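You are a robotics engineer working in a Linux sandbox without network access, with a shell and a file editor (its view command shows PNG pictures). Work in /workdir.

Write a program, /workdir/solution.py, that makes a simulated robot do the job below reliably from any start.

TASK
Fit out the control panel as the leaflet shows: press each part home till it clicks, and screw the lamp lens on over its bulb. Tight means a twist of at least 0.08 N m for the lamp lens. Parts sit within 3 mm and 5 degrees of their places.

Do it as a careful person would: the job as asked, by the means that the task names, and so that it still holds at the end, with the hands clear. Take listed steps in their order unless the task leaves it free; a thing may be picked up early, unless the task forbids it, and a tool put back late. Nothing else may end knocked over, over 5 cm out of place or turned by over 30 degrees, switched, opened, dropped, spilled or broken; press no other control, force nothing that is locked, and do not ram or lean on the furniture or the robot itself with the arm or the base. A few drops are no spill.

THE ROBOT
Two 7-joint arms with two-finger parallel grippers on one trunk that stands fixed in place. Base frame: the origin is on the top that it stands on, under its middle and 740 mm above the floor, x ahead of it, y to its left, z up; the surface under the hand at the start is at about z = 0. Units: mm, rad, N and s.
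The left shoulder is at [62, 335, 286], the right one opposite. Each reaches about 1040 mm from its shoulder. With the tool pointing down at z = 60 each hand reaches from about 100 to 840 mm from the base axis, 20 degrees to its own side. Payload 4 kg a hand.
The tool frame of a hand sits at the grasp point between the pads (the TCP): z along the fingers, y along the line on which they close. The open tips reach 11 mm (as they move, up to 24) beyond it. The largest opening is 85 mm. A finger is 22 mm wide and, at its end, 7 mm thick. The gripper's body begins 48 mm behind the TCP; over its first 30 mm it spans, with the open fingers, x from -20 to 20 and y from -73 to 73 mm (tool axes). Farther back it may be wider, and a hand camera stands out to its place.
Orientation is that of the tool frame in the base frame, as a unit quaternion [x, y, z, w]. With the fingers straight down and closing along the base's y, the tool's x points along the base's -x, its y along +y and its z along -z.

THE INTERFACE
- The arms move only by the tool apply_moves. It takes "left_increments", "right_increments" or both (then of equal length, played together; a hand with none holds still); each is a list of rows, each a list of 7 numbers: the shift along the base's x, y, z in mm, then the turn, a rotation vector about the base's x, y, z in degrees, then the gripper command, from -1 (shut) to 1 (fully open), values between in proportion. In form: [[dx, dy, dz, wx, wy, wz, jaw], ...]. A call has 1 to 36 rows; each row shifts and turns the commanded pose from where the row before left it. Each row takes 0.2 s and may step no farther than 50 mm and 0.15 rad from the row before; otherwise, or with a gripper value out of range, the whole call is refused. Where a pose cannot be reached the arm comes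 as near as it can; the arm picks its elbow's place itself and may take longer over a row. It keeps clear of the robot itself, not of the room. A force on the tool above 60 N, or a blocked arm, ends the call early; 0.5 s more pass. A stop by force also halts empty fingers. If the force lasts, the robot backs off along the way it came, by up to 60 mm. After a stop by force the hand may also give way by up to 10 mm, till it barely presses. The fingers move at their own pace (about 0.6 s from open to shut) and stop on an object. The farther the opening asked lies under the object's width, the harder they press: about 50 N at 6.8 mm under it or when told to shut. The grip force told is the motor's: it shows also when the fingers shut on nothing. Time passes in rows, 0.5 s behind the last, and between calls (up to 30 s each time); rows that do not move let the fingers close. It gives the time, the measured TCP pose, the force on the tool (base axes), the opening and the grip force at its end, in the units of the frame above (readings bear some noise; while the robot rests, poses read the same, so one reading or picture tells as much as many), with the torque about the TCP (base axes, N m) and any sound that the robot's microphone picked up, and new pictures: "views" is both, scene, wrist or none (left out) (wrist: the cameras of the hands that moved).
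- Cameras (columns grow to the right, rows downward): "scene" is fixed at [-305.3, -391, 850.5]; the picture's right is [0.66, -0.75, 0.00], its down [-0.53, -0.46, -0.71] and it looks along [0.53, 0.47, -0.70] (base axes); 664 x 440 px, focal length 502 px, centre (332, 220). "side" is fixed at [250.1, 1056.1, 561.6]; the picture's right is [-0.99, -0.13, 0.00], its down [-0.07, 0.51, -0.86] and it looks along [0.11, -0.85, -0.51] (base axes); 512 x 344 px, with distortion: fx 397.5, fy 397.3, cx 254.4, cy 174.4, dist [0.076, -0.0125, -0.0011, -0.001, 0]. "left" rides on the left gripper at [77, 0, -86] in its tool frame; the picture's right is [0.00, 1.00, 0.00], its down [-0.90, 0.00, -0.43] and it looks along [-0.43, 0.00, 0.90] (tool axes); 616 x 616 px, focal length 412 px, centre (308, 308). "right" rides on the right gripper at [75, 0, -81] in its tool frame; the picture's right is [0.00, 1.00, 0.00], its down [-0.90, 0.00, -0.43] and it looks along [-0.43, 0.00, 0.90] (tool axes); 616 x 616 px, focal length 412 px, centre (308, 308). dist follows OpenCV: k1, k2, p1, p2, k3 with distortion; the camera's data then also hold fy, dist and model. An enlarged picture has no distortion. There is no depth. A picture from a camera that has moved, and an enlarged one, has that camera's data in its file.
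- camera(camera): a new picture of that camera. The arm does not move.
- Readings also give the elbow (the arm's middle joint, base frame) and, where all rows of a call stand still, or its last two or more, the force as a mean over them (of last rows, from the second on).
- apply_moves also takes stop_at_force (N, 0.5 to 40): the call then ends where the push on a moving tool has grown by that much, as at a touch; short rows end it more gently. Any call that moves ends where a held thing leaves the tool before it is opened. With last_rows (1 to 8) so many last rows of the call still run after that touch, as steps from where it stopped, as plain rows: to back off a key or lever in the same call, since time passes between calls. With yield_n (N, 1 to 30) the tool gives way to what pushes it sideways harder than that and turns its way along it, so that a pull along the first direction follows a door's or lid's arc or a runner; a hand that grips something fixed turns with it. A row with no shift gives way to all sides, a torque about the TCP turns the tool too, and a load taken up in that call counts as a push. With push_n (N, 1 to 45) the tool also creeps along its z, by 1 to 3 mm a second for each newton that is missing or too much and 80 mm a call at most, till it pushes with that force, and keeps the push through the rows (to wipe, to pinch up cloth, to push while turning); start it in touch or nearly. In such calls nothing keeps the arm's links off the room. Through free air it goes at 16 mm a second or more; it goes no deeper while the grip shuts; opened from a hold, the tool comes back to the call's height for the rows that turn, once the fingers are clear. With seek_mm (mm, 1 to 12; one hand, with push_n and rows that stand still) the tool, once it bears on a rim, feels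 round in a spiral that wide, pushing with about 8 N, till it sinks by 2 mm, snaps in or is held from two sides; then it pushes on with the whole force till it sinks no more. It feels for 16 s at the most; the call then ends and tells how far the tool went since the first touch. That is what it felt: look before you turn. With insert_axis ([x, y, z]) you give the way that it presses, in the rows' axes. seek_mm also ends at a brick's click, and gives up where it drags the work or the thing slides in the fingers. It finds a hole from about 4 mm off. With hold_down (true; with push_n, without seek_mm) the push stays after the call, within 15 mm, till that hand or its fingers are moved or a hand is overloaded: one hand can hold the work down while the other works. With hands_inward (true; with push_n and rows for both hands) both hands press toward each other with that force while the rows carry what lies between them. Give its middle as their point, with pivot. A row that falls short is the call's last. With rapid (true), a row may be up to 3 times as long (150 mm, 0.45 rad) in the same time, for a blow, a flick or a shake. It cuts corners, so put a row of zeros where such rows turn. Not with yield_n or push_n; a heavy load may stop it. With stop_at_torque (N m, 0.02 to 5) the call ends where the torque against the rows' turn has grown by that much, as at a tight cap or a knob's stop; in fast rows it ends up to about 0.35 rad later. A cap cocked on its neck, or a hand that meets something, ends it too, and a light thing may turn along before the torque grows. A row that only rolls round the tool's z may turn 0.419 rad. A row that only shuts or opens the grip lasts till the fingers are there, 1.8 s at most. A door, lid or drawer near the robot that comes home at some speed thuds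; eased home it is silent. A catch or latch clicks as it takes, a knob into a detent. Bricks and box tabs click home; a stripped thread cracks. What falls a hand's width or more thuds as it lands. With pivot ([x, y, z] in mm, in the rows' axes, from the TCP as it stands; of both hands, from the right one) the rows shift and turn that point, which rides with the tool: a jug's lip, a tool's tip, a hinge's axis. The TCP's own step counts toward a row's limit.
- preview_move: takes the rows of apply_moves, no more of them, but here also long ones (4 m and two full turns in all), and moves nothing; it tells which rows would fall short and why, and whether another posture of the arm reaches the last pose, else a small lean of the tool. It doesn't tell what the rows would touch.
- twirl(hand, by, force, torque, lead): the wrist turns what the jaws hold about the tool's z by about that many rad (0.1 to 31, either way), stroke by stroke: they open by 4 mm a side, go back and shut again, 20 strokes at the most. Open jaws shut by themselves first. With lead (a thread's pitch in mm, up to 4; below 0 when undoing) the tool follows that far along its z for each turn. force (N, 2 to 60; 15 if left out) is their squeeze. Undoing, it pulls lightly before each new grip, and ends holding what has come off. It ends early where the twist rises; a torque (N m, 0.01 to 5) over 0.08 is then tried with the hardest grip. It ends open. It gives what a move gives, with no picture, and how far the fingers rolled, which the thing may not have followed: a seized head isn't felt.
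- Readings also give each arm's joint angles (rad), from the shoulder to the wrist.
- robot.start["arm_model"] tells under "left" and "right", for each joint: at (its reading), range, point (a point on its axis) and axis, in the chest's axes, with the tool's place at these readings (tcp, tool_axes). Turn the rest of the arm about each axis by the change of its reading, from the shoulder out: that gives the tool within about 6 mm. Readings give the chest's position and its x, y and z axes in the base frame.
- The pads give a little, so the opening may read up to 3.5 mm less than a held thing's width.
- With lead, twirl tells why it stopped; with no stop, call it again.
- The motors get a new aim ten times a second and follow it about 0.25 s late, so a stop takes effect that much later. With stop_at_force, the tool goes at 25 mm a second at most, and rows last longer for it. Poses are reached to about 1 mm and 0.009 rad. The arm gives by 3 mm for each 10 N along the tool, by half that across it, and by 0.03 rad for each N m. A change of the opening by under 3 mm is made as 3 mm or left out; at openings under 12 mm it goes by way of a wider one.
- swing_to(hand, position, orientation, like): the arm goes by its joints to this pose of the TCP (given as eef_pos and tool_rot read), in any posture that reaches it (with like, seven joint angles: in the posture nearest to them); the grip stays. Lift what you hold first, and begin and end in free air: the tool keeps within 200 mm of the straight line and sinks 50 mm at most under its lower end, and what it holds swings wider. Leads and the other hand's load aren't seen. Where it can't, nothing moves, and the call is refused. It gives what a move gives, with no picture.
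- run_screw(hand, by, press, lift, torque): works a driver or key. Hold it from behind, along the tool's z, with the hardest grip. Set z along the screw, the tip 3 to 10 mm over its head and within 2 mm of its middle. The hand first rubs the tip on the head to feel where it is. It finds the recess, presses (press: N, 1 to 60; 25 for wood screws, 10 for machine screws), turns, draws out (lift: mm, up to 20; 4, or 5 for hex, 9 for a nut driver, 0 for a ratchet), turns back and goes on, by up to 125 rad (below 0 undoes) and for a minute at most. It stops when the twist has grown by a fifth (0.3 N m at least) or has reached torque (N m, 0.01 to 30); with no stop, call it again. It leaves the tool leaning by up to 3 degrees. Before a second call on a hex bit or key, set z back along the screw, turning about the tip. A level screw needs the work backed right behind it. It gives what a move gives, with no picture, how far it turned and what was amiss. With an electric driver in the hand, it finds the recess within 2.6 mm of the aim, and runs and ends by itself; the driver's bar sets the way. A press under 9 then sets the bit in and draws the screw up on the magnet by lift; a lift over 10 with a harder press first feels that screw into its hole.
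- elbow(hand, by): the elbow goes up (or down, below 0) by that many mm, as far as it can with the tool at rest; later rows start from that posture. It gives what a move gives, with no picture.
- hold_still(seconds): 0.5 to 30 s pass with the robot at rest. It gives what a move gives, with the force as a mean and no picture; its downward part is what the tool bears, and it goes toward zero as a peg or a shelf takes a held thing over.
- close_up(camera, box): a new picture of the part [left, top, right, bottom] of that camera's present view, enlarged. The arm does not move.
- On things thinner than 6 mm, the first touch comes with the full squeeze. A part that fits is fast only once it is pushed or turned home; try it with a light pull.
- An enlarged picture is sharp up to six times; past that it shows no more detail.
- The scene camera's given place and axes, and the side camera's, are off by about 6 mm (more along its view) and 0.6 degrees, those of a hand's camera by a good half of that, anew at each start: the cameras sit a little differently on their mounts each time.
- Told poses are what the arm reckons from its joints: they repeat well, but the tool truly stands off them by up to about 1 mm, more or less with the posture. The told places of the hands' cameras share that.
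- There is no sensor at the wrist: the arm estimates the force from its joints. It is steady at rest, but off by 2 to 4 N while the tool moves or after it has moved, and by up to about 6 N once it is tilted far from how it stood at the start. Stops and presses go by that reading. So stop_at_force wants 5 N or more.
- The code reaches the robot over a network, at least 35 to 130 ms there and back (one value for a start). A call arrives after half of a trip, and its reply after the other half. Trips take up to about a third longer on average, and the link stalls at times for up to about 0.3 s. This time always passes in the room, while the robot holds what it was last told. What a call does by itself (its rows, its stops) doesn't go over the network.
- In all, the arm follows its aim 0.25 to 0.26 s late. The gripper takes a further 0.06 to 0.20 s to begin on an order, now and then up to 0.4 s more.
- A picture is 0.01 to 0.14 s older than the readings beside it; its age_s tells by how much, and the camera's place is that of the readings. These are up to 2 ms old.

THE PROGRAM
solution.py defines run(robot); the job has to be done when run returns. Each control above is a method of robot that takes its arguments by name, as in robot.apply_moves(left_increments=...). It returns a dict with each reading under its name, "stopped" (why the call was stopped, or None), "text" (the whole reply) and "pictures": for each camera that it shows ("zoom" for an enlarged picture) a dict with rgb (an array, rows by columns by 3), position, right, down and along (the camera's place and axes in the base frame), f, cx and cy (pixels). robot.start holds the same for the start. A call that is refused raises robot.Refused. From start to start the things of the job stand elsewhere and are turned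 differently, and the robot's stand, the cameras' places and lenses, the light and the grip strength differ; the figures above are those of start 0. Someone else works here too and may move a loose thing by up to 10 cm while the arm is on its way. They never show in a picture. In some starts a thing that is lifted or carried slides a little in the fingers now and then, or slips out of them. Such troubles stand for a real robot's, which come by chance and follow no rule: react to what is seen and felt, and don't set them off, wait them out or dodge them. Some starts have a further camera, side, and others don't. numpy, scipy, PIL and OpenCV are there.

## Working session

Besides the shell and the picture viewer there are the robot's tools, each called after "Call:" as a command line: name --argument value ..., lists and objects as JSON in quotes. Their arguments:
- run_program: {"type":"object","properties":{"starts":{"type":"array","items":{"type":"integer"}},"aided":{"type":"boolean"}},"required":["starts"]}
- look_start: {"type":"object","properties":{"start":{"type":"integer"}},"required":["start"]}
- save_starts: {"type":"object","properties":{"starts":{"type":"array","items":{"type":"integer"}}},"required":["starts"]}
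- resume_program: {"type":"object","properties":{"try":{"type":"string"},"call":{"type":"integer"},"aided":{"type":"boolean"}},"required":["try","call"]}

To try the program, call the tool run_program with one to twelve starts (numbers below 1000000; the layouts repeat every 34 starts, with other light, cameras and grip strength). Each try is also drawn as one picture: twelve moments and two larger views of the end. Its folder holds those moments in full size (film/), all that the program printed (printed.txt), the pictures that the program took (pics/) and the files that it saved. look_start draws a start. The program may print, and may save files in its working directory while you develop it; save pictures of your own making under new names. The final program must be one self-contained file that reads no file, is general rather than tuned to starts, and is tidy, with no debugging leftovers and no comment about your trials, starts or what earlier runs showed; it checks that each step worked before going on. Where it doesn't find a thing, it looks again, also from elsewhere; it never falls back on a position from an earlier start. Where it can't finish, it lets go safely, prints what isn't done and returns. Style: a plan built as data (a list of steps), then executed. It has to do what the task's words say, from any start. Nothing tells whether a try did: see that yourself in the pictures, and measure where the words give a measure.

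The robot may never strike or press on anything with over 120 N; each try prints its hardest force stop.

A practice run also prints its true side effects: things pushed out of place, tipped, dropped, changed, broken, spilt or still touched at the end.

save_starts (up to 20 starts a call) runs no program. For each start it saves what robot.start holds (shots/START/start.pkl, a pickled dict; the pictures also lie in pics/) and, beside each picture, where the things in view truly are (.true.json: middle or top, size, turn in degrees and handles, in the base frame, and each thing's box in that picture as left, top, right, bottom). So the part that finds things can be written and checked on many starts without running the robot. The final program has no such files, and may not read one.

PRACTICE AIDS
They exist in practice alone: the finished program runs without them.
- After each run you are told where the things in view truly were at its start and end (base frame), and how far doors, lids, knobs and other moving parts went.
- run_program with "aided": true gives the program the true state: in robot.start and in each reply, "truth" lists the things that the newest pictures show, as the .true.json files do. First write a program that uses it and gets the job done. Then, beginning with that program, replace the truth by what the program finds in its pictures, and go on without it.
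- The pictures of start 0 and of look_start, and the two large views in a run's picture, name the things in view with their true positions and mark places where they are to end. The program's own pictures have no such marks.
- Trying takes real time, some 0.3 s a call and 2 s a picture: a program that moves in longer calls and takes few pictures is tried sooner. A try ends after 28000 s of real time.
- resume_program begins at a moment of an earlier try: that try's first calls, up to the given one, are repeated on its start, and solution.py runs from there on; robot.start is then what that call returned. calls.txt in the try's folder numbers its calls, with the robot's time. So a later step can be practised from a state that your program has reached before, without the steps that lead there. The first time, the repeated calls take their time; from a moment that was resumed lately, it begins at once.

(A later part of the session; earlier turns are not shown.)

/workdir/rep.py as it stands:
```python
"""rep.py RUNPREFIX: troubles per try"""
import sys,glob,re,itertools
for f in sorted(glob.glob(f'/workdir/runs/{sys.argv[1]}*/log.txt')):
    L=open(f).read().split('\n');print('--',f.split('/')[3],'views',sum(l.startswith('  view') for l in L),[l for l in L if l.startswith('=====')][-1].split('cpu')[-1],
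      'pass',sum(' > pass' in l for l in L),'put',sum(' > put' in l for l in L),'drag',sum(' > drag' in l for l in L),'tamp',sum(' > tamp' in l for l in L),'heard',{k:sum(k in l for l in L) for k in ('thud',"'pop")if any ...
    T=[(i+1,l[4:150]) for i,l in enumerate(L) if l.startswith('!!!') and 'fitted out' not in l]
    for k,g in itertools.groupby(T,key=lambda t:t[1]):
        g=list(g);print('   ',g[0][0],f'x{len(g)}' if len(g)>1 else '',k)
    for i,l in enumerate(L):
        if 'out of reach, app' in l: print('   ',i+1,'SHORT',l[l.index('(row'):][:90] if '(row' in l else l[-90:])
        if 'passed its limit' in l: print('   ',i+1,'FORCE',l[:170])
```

Call:
run_program --starts '[2006,2007,2008,2011,2012,2014,2015,2034]' --aided true

```text
start 2006: the program ran to its end; ended at 1189 s after 575 calls; force stops 0; side effects: none; picture: runs/035_start2006/film.png
truly, at the start (base frame, mm): porcelain fuse middle [413.0, 554.0, 12.0], turned 123.0 degrees; porcelain fuse middle [343.0, 365.0, 12.0], turned -103.0 degrees; porcelain fuse middle [103.0, 153.0, 12.0], turned -21.0 degrees; link plug middle [453.0, 594.0, 7.0], turned 174.0 degrees; link plug middle [216.0, 383.0, 7.0], turned -153.0 degrees; blue relay middle [169.0, 120.0, 11.0], turned -109.0 degrees; blue relay middle [163.0, -100.0, 11.0], turned 33.0 degrees; blue relay middle [140.0, 7.0, 11.0], turned -145.0 degrees; brake timer middle [461.0, 53.0, 29.0], turned -4.0 degrees; pilot bulb middle [317.0, -9.0, 7.0], turned -18.0 degrees; lamp lens middle [494.0, 404.0, 15.0], turned -157.0 degrees; green button head middle [209.0, -39.0, 8.0], turned 46.0 degrees; black button head middle [111.0, -223.0, 8.0], turned -9.0 degrees; red button head middle [301.0, -313.0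, 12.0], turned -109.0 degrees; leaflet middle [581.0, 143.0, 133.0], turned -90.0 degrees; fuse holder middle [285.0, 490.0, 9.0], turned -90.0 degrees
truly, at the end (base frame, mm): porcelain fuse middle [388.0, 305.0, 35.0], turned -90.0 degrees; porcelain fuse middle [388.0, 253.0, 35.0], turned 90.0 degrees; porcelain fuse middle [388.0, 201.0, 35.0], turned -90.0 degrees; link plug middle [388.0, 132.0, 30.0], turned 90.0 degrees; link plug middle [388.0, 62.0, 30.0], turned -90.0 degrees; blue relay middle [309.0, 249.0, 41.0], turned -90.0 degrees; blue relay middle [310.0, 193.0, 40.0], turned -90.0 degrees; blue relay middle [310.0, 305.0, 40.0], turned -90.0 degrees; brake timer middle [310.0, 96.0, 47.0], turned -90.0 degrees; pilot bulb middle [244.0, 302.0, 42.0], turned -120.0 degrees; lamp lens middle [244.0, 302.0, 46.0], turned -115.0 degrees; green button head middle [244.0, 222.0, 38.0], turned 47.0 degrees; black button head middle [244.0, 142.0, 38.0], turned -11.0 degrees; red button head middle [244.0, 62.0, 42.0], turned -109.0 degrees; fuse holder middle [285.0, 490.0, 9.0], turned -90.0 degrees; leaflet middle [569.0, -750.0, 133.0], turned -90.0 degrees
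The panel is fitted out. | troubles 0 calls 572

start 2007: the program ran to its end; ended at 1481 s after 710 calls; force stops 0; side effects: none; picture: runs/035_start2007/film.png
truly, at the start (base frame, mm): porcelain fuse middle [253.0, 339.0, 12.0], turned 40.0 degrees; porcelain fuse middle [107.0, -102.0, 12.0], turned -28.0 degrees; porcelain fuse middle [21.0, 128.0, 12.0], turned 167.0 degrees; link plug middle [133.0, 142.0, 7.0], turned 90.0 degrees; link plug middle [491.0, 201.0, 7.0], turned -111.0 degrees; blue relay middle [408.0, -521.0, 11.0], turned 70.0 degrees; blue relay middle [170.0, -157.0, 11.0], turned 84.0 degrees; blue relay middle [152.0, -492.0, 11.0], turned -12.0 degrees; brake timer middle [421.0, -358.0, 22.0], turned 73.0 degrees; pilot bulb middle [322.0, -255.0, 15.0], turned 117.0 degrees; lamp lens middle [424.0, 167.0, 15.0], turned 41.0 degrees; green button head middle [456.0, -446.0, 8.0], turned 64.0 degrees; black button head middle [298.0, -315.0, 8.0], turned 143.0 degrees; red button head middle [285.0, -579.0, 12.0], turned -40.0 degrees; leaflet middle [574.0, -179.0, 133.0], turned -90.0 degrees; relay holder middle [330.0, -430.0, 9.0], turned -90.0 degrees
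truly, at the end (base frame, mm): porcelain fuse middle [388.0, 5.0, 35.0], turned 90.0 degrees; porcelain fuse middle [388.0, -47.0, 35.0], turned 90.0 degrees; porcelain fuse middle [388.0, -99.0, 35.0], turned 90.0 degrees; link plug middle [388.0, -238.0, 30.0], turned 90.0 degrees; link plug middle [388.0, -168.0, 30.0], turned 90.0 degrees; blue relay middle [310.0, -107.0, 40.0], turned 90.0 degrees; blue relay middle [310.0, 5.0, 40.0], turned -90.0 degrees; blue relay middle [310.0, -50.0, 40.0], turned -90.0 degrees; brake timer middle [310.0, -204.0, 47.0], turned -90.0 degrees; pilot bulb middle [244.0, 2.0, 42.0], turned -169.0 degrees; lamp lens middle [244.0, 2.0, 46.0], turned 92.0 degrees; green button head middle [244.0, -78.0, 38.0], turned 155.0 degrees; black button head middle [244.0, -158.0, 38.0], turned 127.0 degrees; red button head middle [244.0, -238.0, 42.0], turned 50.0 degrees; relay holder middle [330.0, -430.0, 9.0], turned -90.0 degrees; leaflet middle [579.0, 820.0, 133.0], turned -90.0 degrees
The panel is fitted out. | troubles 2 calls 705

start 2008: the program ran to its end; ended at 1134 s after 579 calls; force stops 0; side effects: none; picture: runs/035_start2008/film.png
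truly, at the start (base frame, mm): porcelain fuse middle [450.0, 423.0, 12.0], turned 10.0 degrees; porcelain fuse middle [513.0, 278.0, 12.0], turned -124.0 degrees; porcelain fuse middle [422.0, 179.0, 13.0], turned 59.0 degrees; link plug middle [476.0, 63.0, 7.0], turned -108.0 degrees; link plug middle [156.0, 211.0, 7.0], turned 123.0 degrees; blue relay middle [194.0, -260.0, 11.0], turned 70.0 degrees; blue relay middle [246.0, -322.0, 11.0], turned -76.0 degrees; blue relay middle [132.0, -406.0, 11.0], turned -82.0 degrees; brake timer middle [101.0, -5.0, 22.0], turned -122.0 degrees; lamp lens middle [355.0, 159.0, 15.0], turned -107.0 degrees; green button head middle [161.0, 77.0, 8.0], turned -120.0 degrees; black button head middle [132.0, -267.0, 8.0], turned 80.0 degrees; red button head middle [178.0, -504.0, 12.0], turned 60.0 degrees; leaflet middle [604.0, -23.0, 133.0], turned -84.0 degrees; relay holder middle [330.0, -330.0, 9.0], turned -90.0 degrees; fuse holder middle [285.0, 290.0, 9.0], turned -90.0 degrees
truly, at the end (base frame, mm): porcelain fuse middle [388.0, 1.0, 35.0], turned 90.0 degrees; porcelain fuse middle [388.0, 53.0, 35.0], turned -90.0 degrees; porcelain fuse middle [388.0, 105.0, 35.0], turned -90.0 degrees; link plug middle [388.0, -68.0, 30.0], turned -90.0 degrees; link plug middle [388.0, -138.0, 30.0], turned 90.0 degrees; blue relay middle [310.0, 105.0, 40.0], turned -90.0 degrees; blue relay middle [310.0, -7.0, 40.0], turned -90.0 degrees; blue relay middle [310.0, 49.0, 40.0], turned -90.0 degrees; brake timer middle [310.0, -104.0, 47.0], turned -90.0 degrees; lamp lens middle [244.0, 102.0, 46.0], turned -176.0 degrees; green button head middle [244.0, 22.0, 38.0], turned -91.0 degrees; black button head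 middle [244.0, -58.0, 38.0], turned 109.0 degrees; red button head middle [244.0, -138.0, 42.0], turned 121.0 degrees; relay holder middle [330.0, -330.0, 9.0], turned -90.0 degrees; fuse holder middle [285.0, 290.0, 9.0], turned -90.0 degrees
The panel is fitted out. | troubles 0 calls 576

start 2011: the program ran to its end; ended at 1225 s after 589 calls; force stops 0; side effects: none; picture: runs/035_start2011/film.png
truly, at the start (base frame, mm): porcelain fuse middle [350.0, 208.0, 12.0], turned -114.0 degrees; porcelain fuse middle [343.0, -31.0, 12.0], turned -110.0 degrees; porcelain fuse middle [67.0, -81.0, 12.0], turned -148.0 degrees; link plug middle [160.0, -134.0, 7.0], turned 28.0 degrees; link plug middle [471.0, 61.0, 7.0], turned -32.0 degrees; blue relay middle [207.0, -401.0, 17.0], turned -95.0 degrees; blue relay middle [303.0, -250.0, 19.0], turned 153.0 degrees; blue relay middle [169.0, -464.0, 11.0], turned -97.0 degrees; brake timer middle [293.0, -681.0, 22.0], turned 3.0 degrees; pilot bulb middle [500.0, -592.0, 7.0], turned -119.0 degrees; lamp lens middle [275.0, -35.0, 15.0], turned -154.0 degrees; green button head middle [148.0, -359.0, 8.0], turned 103.0 degrees; black button head middle [105.0, -619.0, 8.0], turned 22.0 degrees; red button head middle [47.0, -509.0, 12.0], turned 10.0 degrees; fuse holder middle [285.0, 90.0, 9.0], turned -90.0 degrees; relay holder middle [330.0, -530.0, 9.0], turned -90.0 degrees
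truly, at the end (base frame, mm): porcelain fuse middle [388.0, -147.0, 35.0], turned -90.0 degrees; porcelain fuse middle [388.0, -95.0, 35.0], turned -90.0 degrees; porcelain fuse middle [388.0, -199.0, 35.0], turned 90.0 degrees; link plug middle [388.0, -268.0, 30.0], turned 90.0 degrees; link plug middle [388.0, -338.0, 31.0], turned 90.0 degrees; blue relay middle [310.0, -95.0, 40.0], turned -90.0 degrees; blue relay middle [310.0, -207.0, 41.0], turned 90.0 degrees; blue relay middle [310.0, -151.0, 40.0], turned 90.0 degrees; brake timer middle [310.0, -304.0, 47.0], turned -90.0 degrees; pilot bulb middle [244.0, -98.0, 42.0], turned 180.0 degrees; lamp lens middle [244.0, -98.0, 46.0], turned -177.0 degrees; green button head middle [244.0, -178.0, 38.0], turned 103.0 degrees; black button head middle [244.0, -258.0, 38.0], turned 172.0 degrees; red button head middle [244.0, -338.0, 42.0], turned 100.0 degrees; relay holder middle [330.0, -530.0, 9.0], turned -90.0 degrees; leaflet middle [579.0, 720.0, 133.0], turned -90.0 degrees
The panel is fitted out. | troubles 0 calls 585

start 2012: the program ran to its end; ended at 1190 s after 601 calls; force stops 0; side effects: none; picture: runs/035_start2012/film.png
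truly, at the start (base frame, mm): porcelain fuse middle [418.0, 299.0, 12.0], turned 111.0 degrees; porcelain fuse middle [220.0, 389.0, 12.0], turned -40.0 degrees; porcelain fuse middle [235.0, 128.0, 12.0], turned -130.0 degrees; link plug middle [445.0, 189.0, 7.0], turned 38.0 degrees; link plug middle [129.0, 26.0, 7.0], turned 46.0 degrees; blue relay middle [319.0, -249.0, 11.0], turned -178.0 degrees; blue relay middle [362.0, -117.0, 25.0], turned 0.0 degrees; blue relay middle [104.0, -465.0, 11.0], turned 52.0 degrees; brake timer middle [398.0, -530.0, 22.0], turned 46.0 degrees; pilot bulb middle [173.0, -270.0, 7.0], turned -28.0 degrees; lamp lens middle [56.0, 102.0, 15.0], turned 97.0 degrees; green button head middle [100.0, -536.0, 8.0], turned 143.0 degrees; black button head middle [92.0, -52.0, 8.0], turned -74.0 degrees; red button head middle [69.0, -185.0, 12.0], turned -64.0 degrees; leaflet middle [534.0, -99.0, 133.0], turned -81.0 degrees; relay holder middle [280.0, -380.0, 9.0], turned -90.0 degrees
truly, at the end (base frame, mm): porcelain fuse middle [338.0, 3.0, 35.0], turned -90.0 degrees; porcelain fuse middle [338.0, -49.0, 35.0], turned 90.0 degrees; link plug middle [338.0, -118.0, 31.0], turned -90.0 degrees; link plug middle [338.0, -188.0, 30.0], turned 90.0 degrees; blue relay middle [260.0, 55.0, 40.0], turned -90.0 degrees; blue relay middle [260.0, -57.0, 40.0], turned 90.0 degrees; blue relay middle [260.0, -1.0, 40.0], turned -90.0 degrees; brake timer middle [260.0, -154.0, 47.0], turned -90.0 degrees; pilot bulb middle [194.0, 52.0, 42.0], turned -90.0 degrees; green button head middle [194.0, -28.0, 38.0], turned -128.0 degrees; black button head middle [194.0, -108.0, 38.0], turned -104.0 degrees; red button head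 middle [194.0, -188.0, 42.0], turned -34.0 degrees; relay holder middle [280.0, -380.0, 9.0], turned -90.0 degrees; leaflet middle [529.0, 870.0, 133.0], turned -90.0 degrees
The panel is fitted out. | troubles 0 calls 589

start 2014: the program ran to its end; ended at 1375 s after 680 calls; force stops 0; side effects: none; picture: runs/035_start2014/film.png
truly, at the start (base frame, mm): porcelain fuse middle [393.0, 370.0, 17.0], turned 120.0 degrees; porcelain fuse middle [125.0, 453.0, 12.0], turned 18.0 degrees; porcelain fuse middle [232.0, 474.0, 12.0], turned -2.0 degrees; link plug middle [180.0, 378.0, 7.0], turned 151.0 degrees; link plug middle [262.0, 376.0, 7.0], turned 119.0 degrees; blue relay middle [488.0, 127.0, 11.0], turned -17.0 degrees; blue relay middle [224.0, -65.0, 11.0], turned -63.0 degrees; blue relay middle [466.0, -74.0, 11.0], turned 139.0 degrees; brake timer middle [63.0, -151.0, 22.0], turned -154.0 degrees; pilot bulb middle [175.0, 1.0, 7.0], turned -171.0 degrees; lamp lens middle [293.0, 634.0, 15.0], turned -83.0 degrees; green button head middle [114.0, -249.0, 8.0], turned -54.0 degrees; black button head middle [132.0, -69.0, 8.0], turned 174.0 degrees; red button head middle [549.0, -163.0, 12.0], turned 31.0 degrees; leaflet middle [614.0, 128.0, 133.0], turned -89.0 degrees; relay holder middle [330.0, -130.0, 9.0], turned -90.0 degrees
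truly, at the end (base frame, mm): porcelain fuse middle [388.0, 305.0, 35.0], turned -90.0 degrees; porcelain fuse middle [388.0, 201.0, 35.0], turned -90.0 degrees; porcelain fuse middle [389.0, 253.0, 35.0], turned 90.0 degrees; link plug middle [388.0, 62.0, 30.0], turned 90.0 degrees; link plug middle [388.0, 132.0, 30.0], turned 90.0 degrees; blue relay middle [310.0, 249.0, 40.0], turned -90.0 degrees; blue relay middle [310.0, 305.0, 40.0], turned 90.0 degrees; blue relay middle [310.0, 193.0, 40.0], turned -90.0 degrees; brake timer middle [310.0, 96.0, 47.0], turned -90.0 degrees; pilot bulb middle [244.0, 302.0, 42.0], turned -180.0 degrees; lamp lens middle [244.0, 302.0, 46.0], turned 95.0 degrees; green button head middle [244.0, 222.0, 38.0], turned -84.0 degrees; black button head middle [244.0, 142.0, 38.0], turned -157.0 degrees; red button head middle [244.0, 62.0, 42.0], turned 91.0 degrees; fuse holder middle [328.0, 493.0, 9.0], turned -89.0 degrees; leaflet middle [569.0, -750.0, 133.0], turned -90.0 degrees
The panel is fitted out. | troubles 0 calls 665

start 2015: the program ran to its end; ended at 1315 s after 660 calls; force stops 0; side effects: none; picture: runs/035_start2015/film.png
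truly, at the start (base frame, mm): porcelain fuse middle [148.0, 269.0, 12.0], turned -130.0 degrees; porcelain fuse middle [331.0, 279.0, 12.0], turned -92.0 degrees; porcelain fuse middle [457.0, 199.0, 14.0], turned -22.0 degrees; link plug middle [160.0, 155.0, 7.0], turned 166.0 degrees; link plug middle [429.0, 445.0, 7.0], turned 75.0 degrees; blue relay middle [150.0, 7.0, 11.0], turned -96.0 degrees; blue relay middle [129.0, -66.0, 11.0], turned 81.0 degrees; blue relay middle [181.0, -59.0, 11.0], turned 76.0 degrees; brake timer middle [154.0, -295.0, 22.0], turned -104.0 degrees; pilot bulb middle [106.0, -168.0, 7.0], turned 74.0 degrees; lamp lens middle [52.0, 429.0, 15.0], turned 96.0 degrees; green button head middle [215.0, -177.0, 8.0], turned 85.0 degrees; black button head middle [440.0, -184.0, 8.0], turned -142.0 degrees; red button head middle [571.0, -256.0, 12.0], turned -65.0 degrees; leaflet middle [604.0, 141.0, 133.0], turned -87.0 degrees; fuse holder middle [285.0, 390.0, 9.0], turned -90.0 degrees
truly, at the end (base frame, mm): porcelain fuse middle [388.0, 205.0, 35.0], turned -90.0 degrees; porcelain fuse middle [388.0, 153.0, 35.0], turned 90.0 degrees; porcelain fuse middle [388.0, 101.0, 35.0], turned 90.0 degrees; link plug middle [388.0, -38.0, 30.0], turned 90.0 degrees; link plug middle [388.0, 32.0, 30.0], turned 90.0 degrees; blue relay middle [310.0, 93.0, 40.0], turned 90.0 degrees; blue relay middle [310.0, 149.0, 40.0], turned -90.0 degrees; blue relay middle [310.0, 205.0, 40.0], turned -90.0 degrees; brake timer middle [310.0, -4.0, 47.0], turned -90.0 degrees; pilot bulb middle [244.0, 202.0, 42.0], turned -90.0 degrees; lamp lens middle [244.0, 202.0, 46.0], turned 133.0 degrees; green button head middle [244.0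, 122.0, 38.0], turned 114.0 degrees; black button head middle [244.0, 42.0, 38.0], turned -85.0 degrees; red button head middle [244.0, -38.0, 42.0], turned 26.0 degrees; fuse holder middle [285.0, 390.0, 9.0], turned -90.0 degrees
The panel is fitted out. | troubles 1 calls 652

start 2034: the program ran to its end; ended at 1256 s after 625 calls; force stops 0; side effects: none; picture: runs/035_start2034/film.png
truly, at the start (base frame, mm): porcelain fuse middle [158.0, 373.0, 12.0], turned 128.0 degrees; porcelain fuse middle [422.0, 294.0, 12.0], turned -157.0 degrees; porcelain fuse middle [256.0, 516.0, 12.0], turned -55.0 degrees; link plug middle [383.0, 467.0, 7.0], turned 28.0 degrees; link plug middle [388.0, 378.0, 7.0], turned 67.0 degrees; blue relay middle [453.0, 88.0, 18.0], turned 0.0 degrees; blue relay middle [282.0, -369.0, 11.0], turned 151.0 degrees; blue relay middle [387.0, -108.0, 17.0], turned -106.0 degrees; brake timer middle [34.0, -214.0, 22.0], turned 145.0 degrees; pilot bulb middle [132.0, -288.0, 7.0], turned -48.0 degrees; lamp lens middle [152.0, 305.0, 15.0], turned 7.0 degrees; green button head middle [342.0, -117.0, 8.0], turned -125.0 degrees; black button head middle [458.0, -144.0, 8.0], turned 163.0 degrees; red button head middle [201.0, -138.0, 12.0], turned 151.0 degrees; leaflet middle [597.0, 145.0, 133.0], turned -85.0 degrees; relay holder middle [330.0, -230.0, 9.0], turned -90.0 degrees
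truly, at the end (base frame, mm): porcelain fuse middle [388.0, 153.0, 35.0], turned 90.0 degrees; porcelain fuse middle [388.0, 205.0, 35.0], turned 90.0 degrees; porcelain fuse middle [388.0, 101.0, 35.0], turned 90.0 degrees; link plug middle [388.0, 32.0, 30.0], turned 90.0 degrees; link plug middle [388.0, -38.0, 30.0], turned 90.0 degrees; blue relay middle [310.0, 205.0, 40.0], turned 90.0 degrees; blue relay middle [310.0, 93.0, 40.0], turned -90.0 degrees; blue relay middle [310.0, 149.0, 40.0], turned -90.0 degrees; brake timer middle [310.0, -4.0, 47.0], turned -90.0 degrees; lamp lens middle [244.0, 202.0, 46.0], turned 14.0 degrees; green button head middle [244.0, 122.0, 38.0], turned -95.0 degrees; black button head middle [244.0, 42.0, 38.0], turned -137.0 degrees; red button head middle [244.0, -38.0, 42.0], turned 152.0 degrees; fuse holder middle [285.0, 390.0, 9.0], turned -90.0 degrees
The panel is fitted out. | troubles 2 calls 622
```

```bash
cd /workdir && python3 rep.py 035; cp -r src src_035
```

```text
-- 035_start2006 views 69  155 call 570 pass 11 put 0 drag 0 tamp 0 heard {}
-- 035_start2007 views 90  228 call 701 pass 10 put 2 drag 1 tamp 0 heard {}
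    117  press in link plug 1 of 2: the right hand met something on its way to the bulb
    332  press in fuse 2 of 3: the right hand closed to 0 mm, not on the fuse as planned
    314 SHORT (row 4: the arm would meet the robot's body; short by 18.0 mm and 0.035 rad)")]
    316 SHORT (row 1: the arm would meet the robot's body; short by 31.0 mm and 0.07 rad)")]
-- 035_start2008 views 70  157 call 574 pass 11 put 1 drag 0 tamp 0 heard {}
-- 035_start2011 views 72  164 call 583 pass 10 put 1 drag 0 tamp 0 heard {}
-- 035_start2012 views 69  165 call 587 pass 10 put 1 drag 0 tamp 0 heard {}
-- 035_start2014 views 88  205 call 663 pass 10 put 0 drag 0 tamp 0 heard {}
-- 035_start2015 views 80  205 call 650 pass 13 put 3 drag 0 tamp 0 heard {}
    578  screw on the lens: the left hand finds no way to [170. 631.  92.]
-- 035_start2034 views 73  206 call 620 pass 12 put 2 drag 0 tamp 0 heard {}
    268  press in the timer: the left hand finds no way to [ -74. -154.   92.]
    273  press in the timer: the right hand finds no way to [ -74. -154.   92.]
```

View /workdir/runs/035_start2012/film.png

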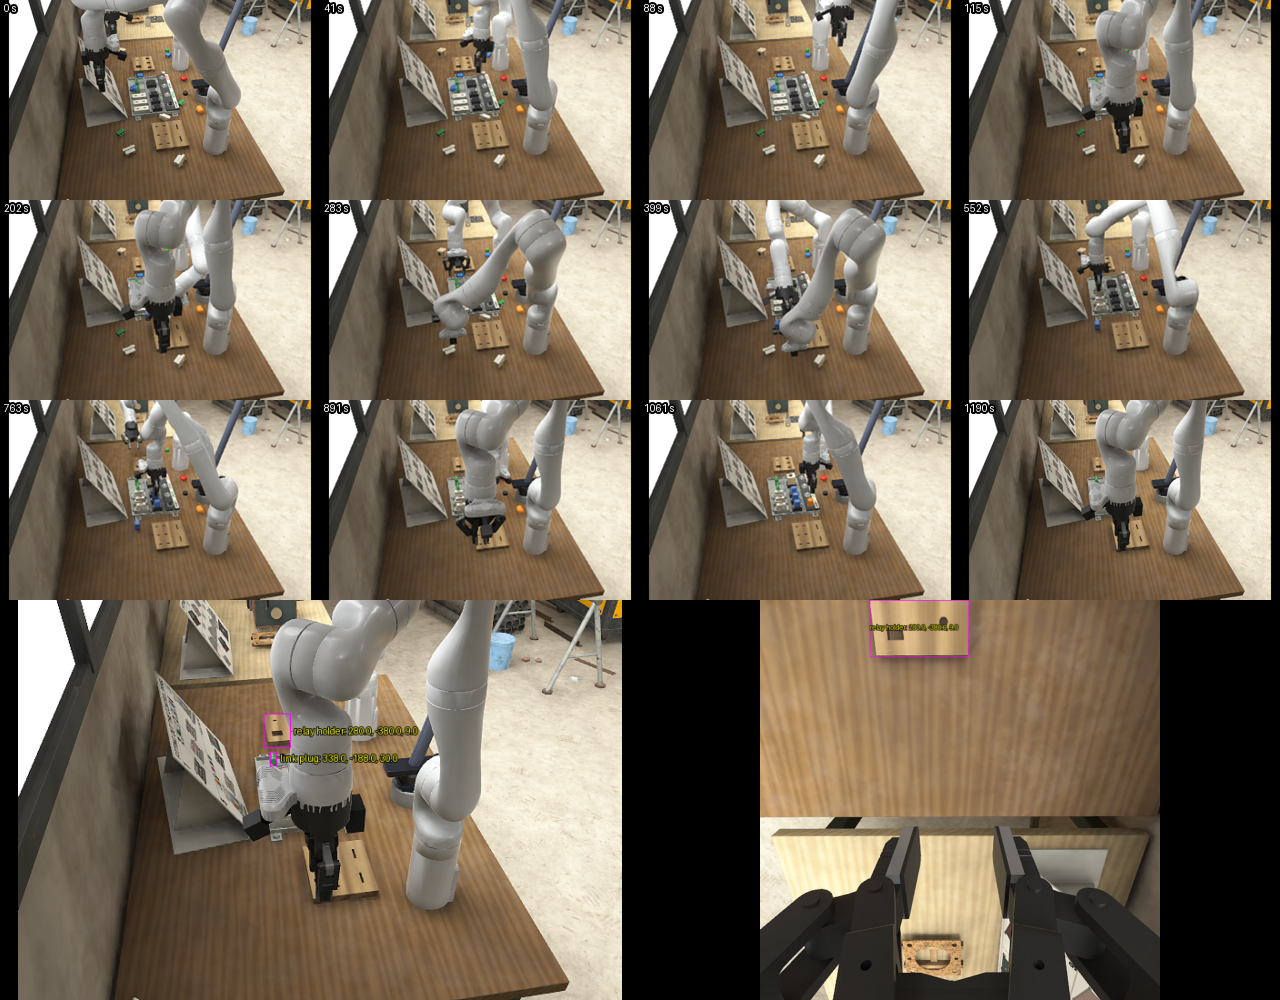

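```bash
cd /workdir && cat src/10_geometry.py src/20_shapes.py src/35_colours.py src/40_models.py
```

```text
import collections
import contextlib
import functools
import itertools
import math

import cv2
import numpy as np
from scipy.sparse.csgraph import dijkstra
from scipy.spatial import ConvexHull
from scipy.spatial.transform import Rotation

X, Y, Z = np.eye(3)
SKEW = np.array([0.48, 0.6, 0.64])
DOWN = np.diag([-1.0, 1.0, -1.0])
RANDOM = np.random.default_rng(0)


def unit(v):
    v = np.asarray(v, float)
    return v / (np.linalg.norm(v, axis=-1, keepdims=True) + 1e-12)


def turn(axis, degrees):
    return Rotation.from_rotvec(unit(axis) * math.radians(degrees)).as_matrix()


def pose(rotation=None, position=(0, 0, 0)):
    T = np.eye(4)
    if rotation is not None:
        T[:3, :3] = rotation
    T[:3, 3] = position
    return T


def shift(x=0.0, y=0.0, z=0.0):
    return pose(None, (x, y, z))


def inverse(T):
    return pose(T[:3, :3].T, -T[:3, :3].T @ T[:3, 3])


def apply(T, points):
    return np.asarray(points, float) @ T[:3, :3].T + T[:3, 3]


def poses_of(rotations, positions):
    T = np.tile(np.eye(4), (len(rotations), 1, 1))
    T[:, :3, :3], T[:, :3, 3] = rotations, positions
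    return T


def about(point, rotation):
    """The pose that turns about a point."""
    return pose(rotation, point - rotation @ point)


def nudge(step):
    """The pose of a small step: a shift in mm, then a rotation vector in rad."""
    return pose(Rotation.from_rotvec(step[3:6]).as_matrix(), step[:3])


def step_of(T):
    return np.r_[T[:3, 3], Rotation.from_matrix(T[:3, :3]).as_rotvec()]


def angle_between(a, b):
    return math.degrees(math.acos(np.clip(unit(a) @ unit(b), -1, 1)))


def turn_between(A, B):
    """By how many degrees poses differ in attitude."""
    return np.degrees(np.arccos(np.clip(((A[..., :3, :3] * B[..., :3, :3]).sum((-1, -2)) - 1) / 2, -1, 1)))


def slant_of(tools):
    """By how many degrees tools are off from pointing straight down."""
    return np.degrees(np.arccos(np.clip(-tools[..., 2, 2], -1, 1)))


def raised(T, height):
    return shift(z=height) @ T


def backed(T, distance):
    return T @ shift(z=-distance)


def frame(z, y):
    """Axes with the given z, and y as near to the given one as it can be."""
    z = unit(z)
    x = unit(np.cross(y, z))
    return np.column_stack([x, np.cross(z, x), z])


def grid_of(*ranges):
    return np.stack(np.meshgrid(*ranges, indexing="ij"), -1)


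def sphere_points(count):
    k = np.arange(count) + 0.5
    z = 1 - 2 * k / count
    r, a = np.sqrt(1 - z * z), k * math.pi * (3 - math.sqrt(5))
    return np.column_stack([r * np.cos(a), r * np.sin(a), z])


CORNERS = np.array(list(itertools.product((-1.0, 1.0), repeat=3)))
FACINGS = unit([d for d in itertools.product((-1.0, 0.0, 1.0), repeat=3) if any(d)])
def block(middle, size, radius=0.0, axes=None):
    """A rounded box for clearance checks: middle, three axes, half sizes of the core, radius."""
    axes = np.eye(3) if axes is None else axes
    return np.r_[middle, axes.T.ravel(), np.maximum(np.array(size) / 2 - radius, 0), radius]


def rod(start, end, radius):
    """Rounded rods between points, in the form of blocks."""
    start, end = np.asarray(start, float), np.asarray(end, float)
    z = unit(end - start)
    x = unit(np.cross(z, SKEW))
    length = np.linalg.norm(end - start, axis=-1, keepdims=True)
    return np.concatenate([(start + end) / 2, x, np.cross(z, x), z, 0 * length, 0 * length, length / 2,
                           0 * length + radius], -1)


def placed(T, blocks):
    """Blocks carried by one pose or by a batch of poses."""
    R = T[..., None, :3, :3].swapaxes(-1, -2)
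    moved = blocks[..., :12].reshape(*blocks.shape[:-1], 4, 3) @ R
    moved[..., 0, :] += T[..., None, :3, 3]
    lead = moved.shape[:-2]
    return np.concatenate([moved.reshape(*lead, 12), np.broadcast_to(blocks[..., 12:], (*lead, 4))], -1)


def grown(blocks, margin):
    return blocks + margin * np.eye(16)[15]


def extent(blocks):
    """Half sizes of the blocks along the base axes."""
    axes = np.abs(blocks[..., 3:12]).reshape(*blocks.shape[:-1], 3, 3)
    return (blocks[..., 12:15, None] * axes).sum(-2) + blocks[..., 15:]


def pair_gaps(a, b):
    """A close lower bound of the distance within each pair of blocks; below 0 they overlap."""
    A, B = a[:, 3:12].reshape(-1, 3, 3), b[:, 3:12].reshape(-1, 3, 3)

    def nearest(point, blocks, axes):
        local = np.einsum("nij,nj->ni", axes, point - blocks[:, :3])
        return blocks[:, :3] + np.einsum("nij,ni->nj", axes, np.clip(local, -blocks[:, 12:15], blocks[:, 12:15]))

    on_b = nearest(a[:, :3], b, B)
    for _ in range(3):
        on_a = nearest(on_b, a, A)
        on_b = nearest(on_a, b, B)
    ways = np.concatenate([A, B, np.cross(A[:, :, None], B[:, None]).reshape(-1, 9, 3), (on_b - on_a)[:, None]], 1)
    length = np.linalg.norm(ways, axis=2)
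    gap = (np.abs(ways @ (b[:, :3] - a[:, :3])[..., None]) - np.abs(ways @ A.swapaxes(1, 2)) @ a[:, 12:15, None]
           - np.abs(ways @ B.swapaxes(1, 2)) @ b[:, 12:15, None])[..., 0]
    return np.where(length > 1e-4, gap / np.maximum(length, 1e-4), -np.inf).max(1) - a[:, 15] - b[:, 15]


def clearance(moving, fixed, most):
    """For each set of moving blocks, its distance from the fixed blocks, up to most."""
    moving = moving.reshape(-1, *moving.shape[-2:])
    result = np.full(len(moving), float(most))
    low, high = moving[..., :3] - extent(moving) - most, moving[..., :3] + extent(moving) + most
    fixed_low, fixed_high = fixed[:, :3] - extent(fixed), fixed[:, :3] + extent(fixed)
    near = np.flatnonzero(((fixed_high > low.min((0, 1))) & (fixed_low < high.max((0, 1)))).all(1))
    touching = np.ones((*moving.shape[:2], len(near)), bool)
    for k in range(3):
        touching &= (high[..., k, None] > fixed_low[near, k]) & (low[..., k, None] < fixed_high[near, k])
    i, j, k = np.nonzero(touching)
    for s in range(0, len(i), 20000):
        part = slice(s, s + 20000)
        np.minimum.at(result, i[part], pair_gaps(moving[i[part], j[part]], fixed[near[k[part]]]))
    return result


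def tip_reach(opening):
    """How far the fingertips reach beyond the TCP; they travel on an arc."""
    return math.sqrt(57.5 ** 2 - (opening / 2 - 5.7) ** 2) - 33.0


def gripper_blocks(opening):
    """The gripper in its tool frame. The first two blocks are the pads, the last five its bulk."""
    face, tip = opening / 2, tip_reach(opening)
    swing = math.atan2(37.0, 44.0) - math.asin((face - 5.7) / 57.5)
    knuckle = np.array([30.6, -83.5]) + turn(Z, math.degrees(swing))[:2, :2] @ [31.5, -6.1]
    inner, outer = (face + 7.5, tip - 44.5), (face + 25.5, tip - 51.0)
    links = [((face + 9.5, tip - 24), inner, 16, 10), (inner, outer, 16, 14), (outer, knuckle, 28, 13),
             (knuckle, (30.6, -83.5), 22, 14), (inner, (13.2, -77.5), 39, 12)]
    blocks = [block((0, s * (face + 3.75), tip - 18.75), (22, 7.5, 37.5)) for s in (-1, 1)]
    for s, (start, end, width, thickness) in itertools.product((-1, 1), links):
        start, end = np.array([0, s * start[0], start[1]]), np.array([0, s * end[0], end[1]])
        size = (width, thickness, np.linalg.norm(end - start) + thickness)
        blocks.append(block((start + end) / 2, size, 4.5, frame(end - start, np.cross(end - start, X))))
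    return np.array(blocks + [block((0, 0, -85), (62, 78, 44), 8), block((0, 0, -130), (84, 84, 80), 24),
                              block((-36, 0, -117), (30, 40, 48), 2), block((66, 0, -102), (48, 40, 44), 4),
                              block((54, 0, -162), (46, 98, 40), 10)])


OPEN, BULKY = 85.0, 5
TRUNK = np.array([rod((0, 0, -40), (0, 0, 45), 50), block((-16, 0, 97), (166, 58, 26), 5),
                  rod((-3, 0, 100), (-80, 0, 1000), 22)])
# Per material, lit from above: log(red / green), log(green / blue), the spread of both, how far gloss
# may scale them, and the range of log brightness beside the bench's wood.
COLOURS = {
    "wood": (0.21, 0.25, 0.05, (0.55, 1.3), (-1.2, 0.1)),
    "pine": (0.2, 0.26, 0.045, (0.7, 1.2), (0.2, 0.6)),
    "grey": (0.0, 0.0, 0.04, (1, 1), (0.15, 0.65)),
    "white": (0.01, 0.0, 0.04, (1, 1), (0.6, 1.2)),
    "porcelain": (0.03, 0.04, 0.04, (0.0, 1.3), (0.55, 1.2)),
    "beige": (0.09, 0.17, 0.04, (0.65, 1.2), (0.45, 1.1)),
    "dial": (0.03, 0.07, 0.04, (0.0, 1.3), (0.4, 1.1)),
    "dark": (0.03, 0.01, 0.05, (0, 1.5), (-0.9, 0.05)),
    "metal": (0.01, -0.01, 0.05, (1, 1), (-0.1, 1.1)),
    "green": (-0.65, 0.5, 0.1, (0.4, 1.3), (-0.3, 0.4)),
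    "blue": (-0.6, -0.44, 0.11, (0.35, 1.5), (-0.1, 0.5)),
    "red": (1.1, 0.1, 0.1, (0.4, 1.3), (-0.4, 0.4)),
    "maroon": (0.9, 0.1, 0.12, (0.35, 1.4), (-0.6, 0.3)),
    "orange": (0.46, 0.95, 0.11, (0.45, 1.5), (-0.1, 0.6)),
    "brass": (0.18, 0.6, 0.07, (0.65, 1.4), (-0.1, 1.0)),
    "paper": (0.02, 0.04, 0.045, (0.5, 1.5), (-0.1, 0.9)),
}
MATERIALS = list(COLOURS)
UNKNOWN = len(MATERIALS)
# Per slope of a face (down, sideways, slanted, up, any, any in a hand): how much darker it is, and how much
# the wood tints it.
SHADES = (((-1.2, -0.5), (0.3, 1.2)), ((-0.9, -0.25), (0.1, 0.9)), ((-0.5, 0.0), (0.0, 0.4)), ((0, 0), (0, 0)),
          ((-1.0, 0.0), (0.0, 0.9)), ((-2.0, 0.7), (0.0, 1.4)))
UP, ANY_SLOPE, IN_HAND = 3, 4, 5
SLOPES = (-0.3, 0.3, 0.75)
GLARE = 0.85
TINT = np.array([0.09, 0.12])
HUES, LIGHTS = 0.25 * np.sinh((np.arange(44) - 20) / 8), np.arange(32) / 10 - 1.8


def tone_index(a, b, light):
    a, b = (np.clip(np.arcsinh(v * 4) * 8 + 20.5, 0, len(HUES) - 1).astype(np.int32) for v in (a, b))
    return (a * len(HUES) + b) * len(LIGHTS) + np.clip(light * 10 + 18.5, 0, len(LIGHTS) - 1).astype(np.int32)


def suitability():
    """How well each tone suits each material under each shade, from 0 to 1."""
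    hues = np.stack(np.meshgrid(HUES, HUES, indexing="ij"), -1)[:, :, None]
    table = []
    for (a, b, spread, gloss, bright), (darker, tinted) in itertools.product(COLOURS.values(), SHADES):
        kinds = [s * np.array([a, b]) + t * TINT for s in np.linspace(*gloss, 14) for t in np.linspace(*tinted, 4)]
        miss = ((hues - kinds) ** 2).sum(-1).min(-1, keepdims=True)
        if bright[1] > 1:
            miss = np.minimum(miss, (hues ** 2).sum(-1) + (LIGHTS < GLARE))
        miss = miss / spread ** 2 + (LIGHTS - np.clip(LIGHTS, *np.add(bright, darker))) ** 2 / 0.12 ** 2
        table.append((1 + miss.ravel() / 6) ** -3)
    return np.array(table, np.float32).reshape(UNKNOWN, len(SHADES), -1)


SUITS = suitability()
FAVOUR = np.log(SUITS + 0.06)
class Solid:
    """A convex piece of one material. A crease is two ends and the two faces' normals."""

    def __init__(self, corners, material, creases=(), rounding=0.0, crisp=True):
        self.corners, self.material, self.crisp = np.asarray(corners, float), material, crisp
        self.creases = np.array(creases, float).reshape(-1, 4, 3)
        self.low, self.high = self.corners.min(0), self.corners.max(0)
        self.block = block((self.low + self.high) / 2, self.high - self.low, rounding)
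        self.hull = ConvexHull(self.corners)
        facings = np.unique(self.hull.equations[:, :3].round(6) + 0.0, axis=0)
        self.facings = facings if len(facings) < 36 else FACINGS
        self.reach = (self.corners @ self.facings.T).max(0)

    def entry(self, eye, rays, shrink=0.0):
        """How far along each ray the solid begins; infinite where the ray misses it."""
        rate = rays @ self.facings.T
        rate[np.abs(rate) < 1e-9] = 1e-9
        t = (self.reach - shrink - self.facings @ eye) / rate
        near = np.where(rate < 0, t, -np.inf).max(1)
        far = np.where(rate > 0, t, np.inf).min(1)
        return np.where((near < far) & (near > 0), near, np.inf)

    def contains(self, points, margin=0.0):
        return (points @ self.hull.equations[:, :3].T + self.hull.equations[:, 3] < margin).all(1)

    def surface(self, count, rng):
        """Evenly spread points on the solid, and its normals there."""
        corners = self.corners[self.hull.simplices]
        area = np.linalg.norm(np.cross(corners[:, 1] - corners[:, 0], corners[:, 2] - corners[:, 0]), axis=1)
        faces = rng.choice(len(area), 3 * count + 40, p=area / area.sum())
        pool = (corners[faces] * rng.dirichlet(np.ones(3), len(faces))[..., None]).sum(1)
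        spaced = pool + 0.3 * math.sqrt(self.hull.area / count) * self.hull.equations[faces, :3]
        chosen, distance = [], np.full(len(pool), np.inf)
        for _ in range(count):
            chosen.append(distance.argmax())
            distance = np.minimum(distance, ((spaced - spaced[chosen[-1]]) ** 2).sum(1))
        return pool[chosen], self.hull.equations[faces[chosen], :3]


def box(material, x, y, z, size, rounding=0.0, crisp=True):
    """A box with its underside's middle at x, y, z."""
    half = np.array(size, float) / 2
    middle = np.array([x, y, z + half[2]])
    octant = unit([[1, 0, 0], [0, 1, 0], [0, 0, 1], [2, 1, 0], [1, 2, 0], [0, 2, 1], [0, 1, 2],
                   [1, 0, 2], [2, 0, 1], [1, 1, 1]]) if rounding else np.zeros((1, 3))
    corners = (CORNERS[:, None] * (half - rounding + rounding * octant)).reshape(-1, 3)
    creases = []
    for (a, b, c), s, t in itertools.product(((X, Y, Z), (Y, Z, X), (Z, X, Y)), (-1, 1), (-1, 1)):
        edge = middle + (s * a + t * b) * (half - 0.29 * rounding)
        creases.append([edge - c * (half - rounding), edge + c * (half - rounding), s * a, t * b])
    return Solid(middle + corners, material, creases if min(size) > 1.2 and rounding < 2.1 else (), rounding, crisp)


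def lathe(material, x, y, profile, rims=(), sides=32):
    """A round solid from (radius, z) pairs; rims are the profile's points that show as creases."""
    a = np.arange(sides) * 2 * math.pi / sides
    out = np.column_stack([np.cos(a), np.sin(a), 0 * a])
    rings = [out * r + [x, y, z] for r, z in profile]
    creases = []
    for k in rims:
        face = -Z if k == 0 else Z
        creases += [[rings[k][i - 1], rings[k][i], unit(out[i - 1] + out[i]), face] for i in range(sides)]
    rounding = 0.4 * min(2 * max(r for r, _ in profile), profile[-1][1] - profile[0][1])
    return Solid(np.vstack(rings), material, creases, rounding)


def disc(material, x, y, z, radius, height):
    return lathe(material, x, y, [(radius, z), (radius, z + height)], rims=(0, 1) if height > 1.2 else ())


def pin(x, y, radius, length):
    return lathe("metal", x, y, [(0.3 * radius, -length), (radius, 1.4 * radius - length), (radius, 0)], sides=12)


def contour(solids, eye, ahead, count=0, spacing=0.0):
    """Points on the edges that show from the eye, by count or spacing; the edges' directions; the length per point."""
    axes, segments, owners = frame(ahead, SKEW), [], []
    for k, solid in enumerate(solids):
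        local = (solid.corners - eye) @ axes
        ring = solid.corners[cv2.convexHull((1e3 * local[:, :2] / local[:, 2:]).astype(np.float32), returnPoints=False)[:, 0]]
        facing = (unit(eye - solid.creases[:, :1]) * solid.creases[:, 2:]).sum(2).min(1) > 0.15
        segments += [np.stack([ring, np.roll(ring, -1, 0)], 1), solid.creases[facing, :2]]
        owners += [k if solid.crisp else -1] * (len(ring) + facing.sum())
    starts, ends = np.vstack(segments).swapaxes(0, 1)
    length = np.linalg.norm(np.cross(ends - starts, unit(starts - eye)), axis=1) * (np.array(owners) >= 0) + 1e-9
    run = np.r_[0, np.cumsum(length)]
    count = count or int(run[-1] / spacing) + 1
    places = (np.arange(count) + 0.5) * run[-1] / count
    i = np.searchsorted(run, places) - 1
    points = starts[i] + ((places - run[i]) / length[i])[:, None] * (ends - starts)[i]
    owners, shown, near = np.array(owners)[i], np.ones(count, bool), 1 - 0.4 / np.linalg.norm(points - eye, axis=1)
    for k, solid in enumerate(solids):
        shown &= (owners == k) | (solid.entry(eye, points - eye, 0.02) > near)
    return points, unit(ends - starts)[i], shown * run[-1] / count


class Model:
    """A rigid thing made of solids, with points on its faces and edges by which a pose is judged."""

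    DIRECTIONS = sphere_points(150).astype(np.float32)

    def __init__(self, solids, count=0, upright=False):
        self.solids, self.upright = solids, upright
        self.corners = np.vstack([s.corners for s in solids])
        self.low, self.high = self.corners.min(0), self.corners.max(0)
        body = np.vstack([s.corners for s in solids if s.material == solids[0].material])
        self.middle, self.size = (body.min(0) + body.max(0)) / 2, np.ptp(body, axis=0)
        self.radius = np.linalg.norm(self.corners - self.middle, axis=1).max()
        self.blocks = np.array([s.block for s in solids if (s.high - s.low).min() > 0.5])
        if count:
            self.spread(count)

    def spread(self, count):
        rng, total, samples = np.random.default_rng(1), sum(s.hull.area for s in self.solids), []
        for k, solid in enumerate(self.solids):
            number = max(8, round(count * solid.hull.area / total))
            points, normals = solid.surface(number, rng)
            bare = ~np.any([s.contains(points + 0.02 * normals) for s in self.solids], axis=0)
            area = solid.hull.area / number * (2.5 if solid.hull.area < 0.08 * total and count < 500 else 1)
            samples += [(*p, *n, area, k) for p, n in zip(points[bare], normals[bare])]
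        samples = np.array(samples, np.float32)
        self.points, self.normals, self.areas, owners = samples[:, :3], samples[:, 3:6], samples[:, 6], samples[:, 7]
        self.materials = np.array([MATERIALS.index(self.solids[int(k)].material) for k in owners], np.int32)
        eyes = self.middle + 8 * self.radius * self.DIRECTIONS
        self.shown = np.tile(self.areas, (len(eyes), 1))
        for k, solid in enumerate(self.solids):
            for shown, eye in zip(self.shown, eyes):
                shown[(owners != k) & (solid.entry(eye, self.points - eye, 0.01) < 1)] = 0
        edges = zip(*(contour(self.solids, eye, self.middle - eye, count // 2) for eye in eyes))
        self.edges, self.tangents, self.lengths = (np.array(e, np.float32) for e in edges)


LEAFLET_TOP = np.array([148.0, 0.0, 265.0])
RELAY_HOLES = list(itertools.product((-8, 8), (-5.5, 5.5)))
TIMER_HOLES = [(-10, -11), (-10, 11), (12, 0)]
PLUG_HOLES = [(0, -12), (0, 0), (0, 12)]
SEATS = {
    "link plug": [(68, -48, 24), (68, -118, 24)],
    "fuse": [(68, 125, 26), (68, 73, 26), (68, 21, 26)],
    "timer": [(-10, -84, 26)],
    "relay": [(-10, 125, 26), (-10, 69, 26), (-10, 13, 26)],
    "bulb": [(-76, 122, 38.8)],
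    "lens": [(-76, 122, 28)],
    "green button": [(-76, 42, 30)],
    "black button": [(-76, -38, 30)],
    "red button": [(-76, -118, 30)],
}


def panel_solids():
    """The panel, with the origin under its middle and the bar of buttons toward -x."""
    solids = [box("grey", 0, 0, 0, (231.4, 319, 4), crisp=False), box("dark", -83.9, 0, 4, (63.8, 314, 22.3), 1),
              box("white", -105, 0, 26.3, (18, 312, 0.05)), box("grey", 24, 0, 4, (9.6, 300, 14)),
              box("white", -10, 0, 4, (33.3, 300, 3.8)), box("grey", 114.3, 0, 0, (2.8, 320, 15.5))]
    for s in (-1, 1):
        solids.append(box("grey", 0, s * 158.6, 0, (231.4, 2.8, 15.5)))
        for x in (-90, 90):
            solids += [box("grey", x, s * 171, 0, (26, 24, 3)), disc("metal", x, s * 172.5, 3, 7.2, 8)]
    for kind, material, size, holes, radius in (("relay", "dark", (46, 28), RELAY_HOLES, 2.9),
                                                ("timer", "dark", (50, 48), TIMER_HOLES, 3.4),
                                                ("link plug", "green", (18, 42), PLUG_HOLES, 2.7),
                                                ("fuse", "white", (70, 30), [], 0)):
        for x, y, z in SEATS[kind]:
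            solids.append(box(material, x, y, 4, (*size, z - 4)))
            solids += [disc("dark", x + dx, y + dy, z, radius, 0.05) for dx, dy in holes]
    solids += [box("dark", x + dx, y, z, (12.6, 5, 0.05)) for x, y, z in SEATS["fuse"] for dx in (-17, 17)]
    for x, y, _ in SEATS["green button"] + SEATS["black button"] + SEATS["red button"]:
        solids += [disc("metal", x, y, 26.3, 16, 3.7), lathe("white", x, y, [(5, 30), (5, 36.8), (3.4, 38.3)])]
    x, y, z = SEATS["bulb"][0]
    return solids + [disc("metal", x, y, 26.3, 16, 1.7), disc("dark", x, y, 28, 10, z - 28), disc("dark", x, y, z, 5.9, 0.05)]


def part_solids():
    """The parts as they stand when fitted, with the origin in the middle of the face that they sit on."""
    button = [(13.5, 0), (13.5, 14.8), (12, 16.2)]
    return {
        "link plug": [box("green", 0, 0, 0, (14, 38, 19), 0.8)] + [pin(x, y, 1.2, 8.8) for x, y in PLUG_HOLES]
        + [disc("metal", x, y, 19, 2.4, 0.4) for x, y in PLUG_HOLES],
        "fuse": [box("porcelain", 0, 0, 0, (54, 24, 11), 2), box("porcelain", 0, 0, 11, (44, 18, 17), 3),
                 box("maroon", 0, 0, 28, (18, 7, 0.2))] + [box("brass", x, 0, -10.5, (9, 2.7, 10.5)) for x in (-17, 17)],
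        "timer": [box("beige", 0, 0, 0, (44, 44, 45.5), 1.5), box("dial", 0, 0, 45.5, (40, 40, 0.1)),
                  disc("dark", 2.3, 0, 45.5, 10.6, 4), box("maroon", -22, 0, 30, (0.2, 36, 12))]
        + [pin(x, y, 1.7, 9.3) for x, y in TIMER_HOLES],
        "relay": [box("blue", 0, 0, 5, (28, 22, 31), 1.3), box("dark", 0, 0, 0, (28, 22, 5)),
                  box("orange", 0, 0, 36, (12, 8, 0.1))]
        + [pin(x, y, 1.5, 8.2) for x, y in RELAY_HOLES],
        "bulb": [lathe("white", 0, 0, [(7, 0), (7, 10.8), (5.5, 14), (3, 15.4)], rims=(0,)),
                 lathe("metal", 0, 0, [(3, -9), (4.5, -7), (4.5, 0)])],
        "lens": [lathe("orange", 0, 0, [(14.5, 0), (14.5, 27.8), (13, 31.8), (7, 34.7), (1, 35.2)], rims=(0, 1)),
                 disc("orange", 0, 0, -0.05, 11.5, 0.05)],
        "green button": [lathe("green", 0, 0, button, rims=(1,)), disc("green", 0, 0, -0.05, 6.5, 0.05)],
        "black button": [lathe("dark", 0, 0, button, rims=(1,)), disc("dark", 0, 0, -0.05, 6.5, 0.05)],
        "red button": [lathe("red", 0, 0, [(19.5, 8.8), (20, 9.3), (20, 17.6), (16, 20.8), (10, 23), (1, 24)], rims=(0,)),
                       lathe("red", 0, 0, [(11.4, 0), (11.4, 8.8)], rims=(0,)), disc("red", 0, 0, -0.05, 6.5, 0.05)],
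    }


def holder_solids(depth):
    return [box("pine", 0, 0, 0, (depth, 160, 18))]


def leaflet_solids():
    """A sheet that leans back over a base, with the middle of its foot at the origin."""
    sheet = [(x + dx, y, z) for x, z in ((0, 0), (LEAFLET_TOP[0], LEAFLET_TOP[2])) for y in (-210, 210) for dx in (0, 2)]
    sheet, axes = Solid(sheet, "paper"), frame(LEAFLET_TOP, Y)
    sheet.block = block(LEAFLET_TOP / 2 + 17 * axes[:, 0], (40, 432, np.linalg.norm(LEAFLET_TOP) + 12), 0, axes)
    return [sheet, box("paper", 97, 0, 0, (192, 420, 1))]
```

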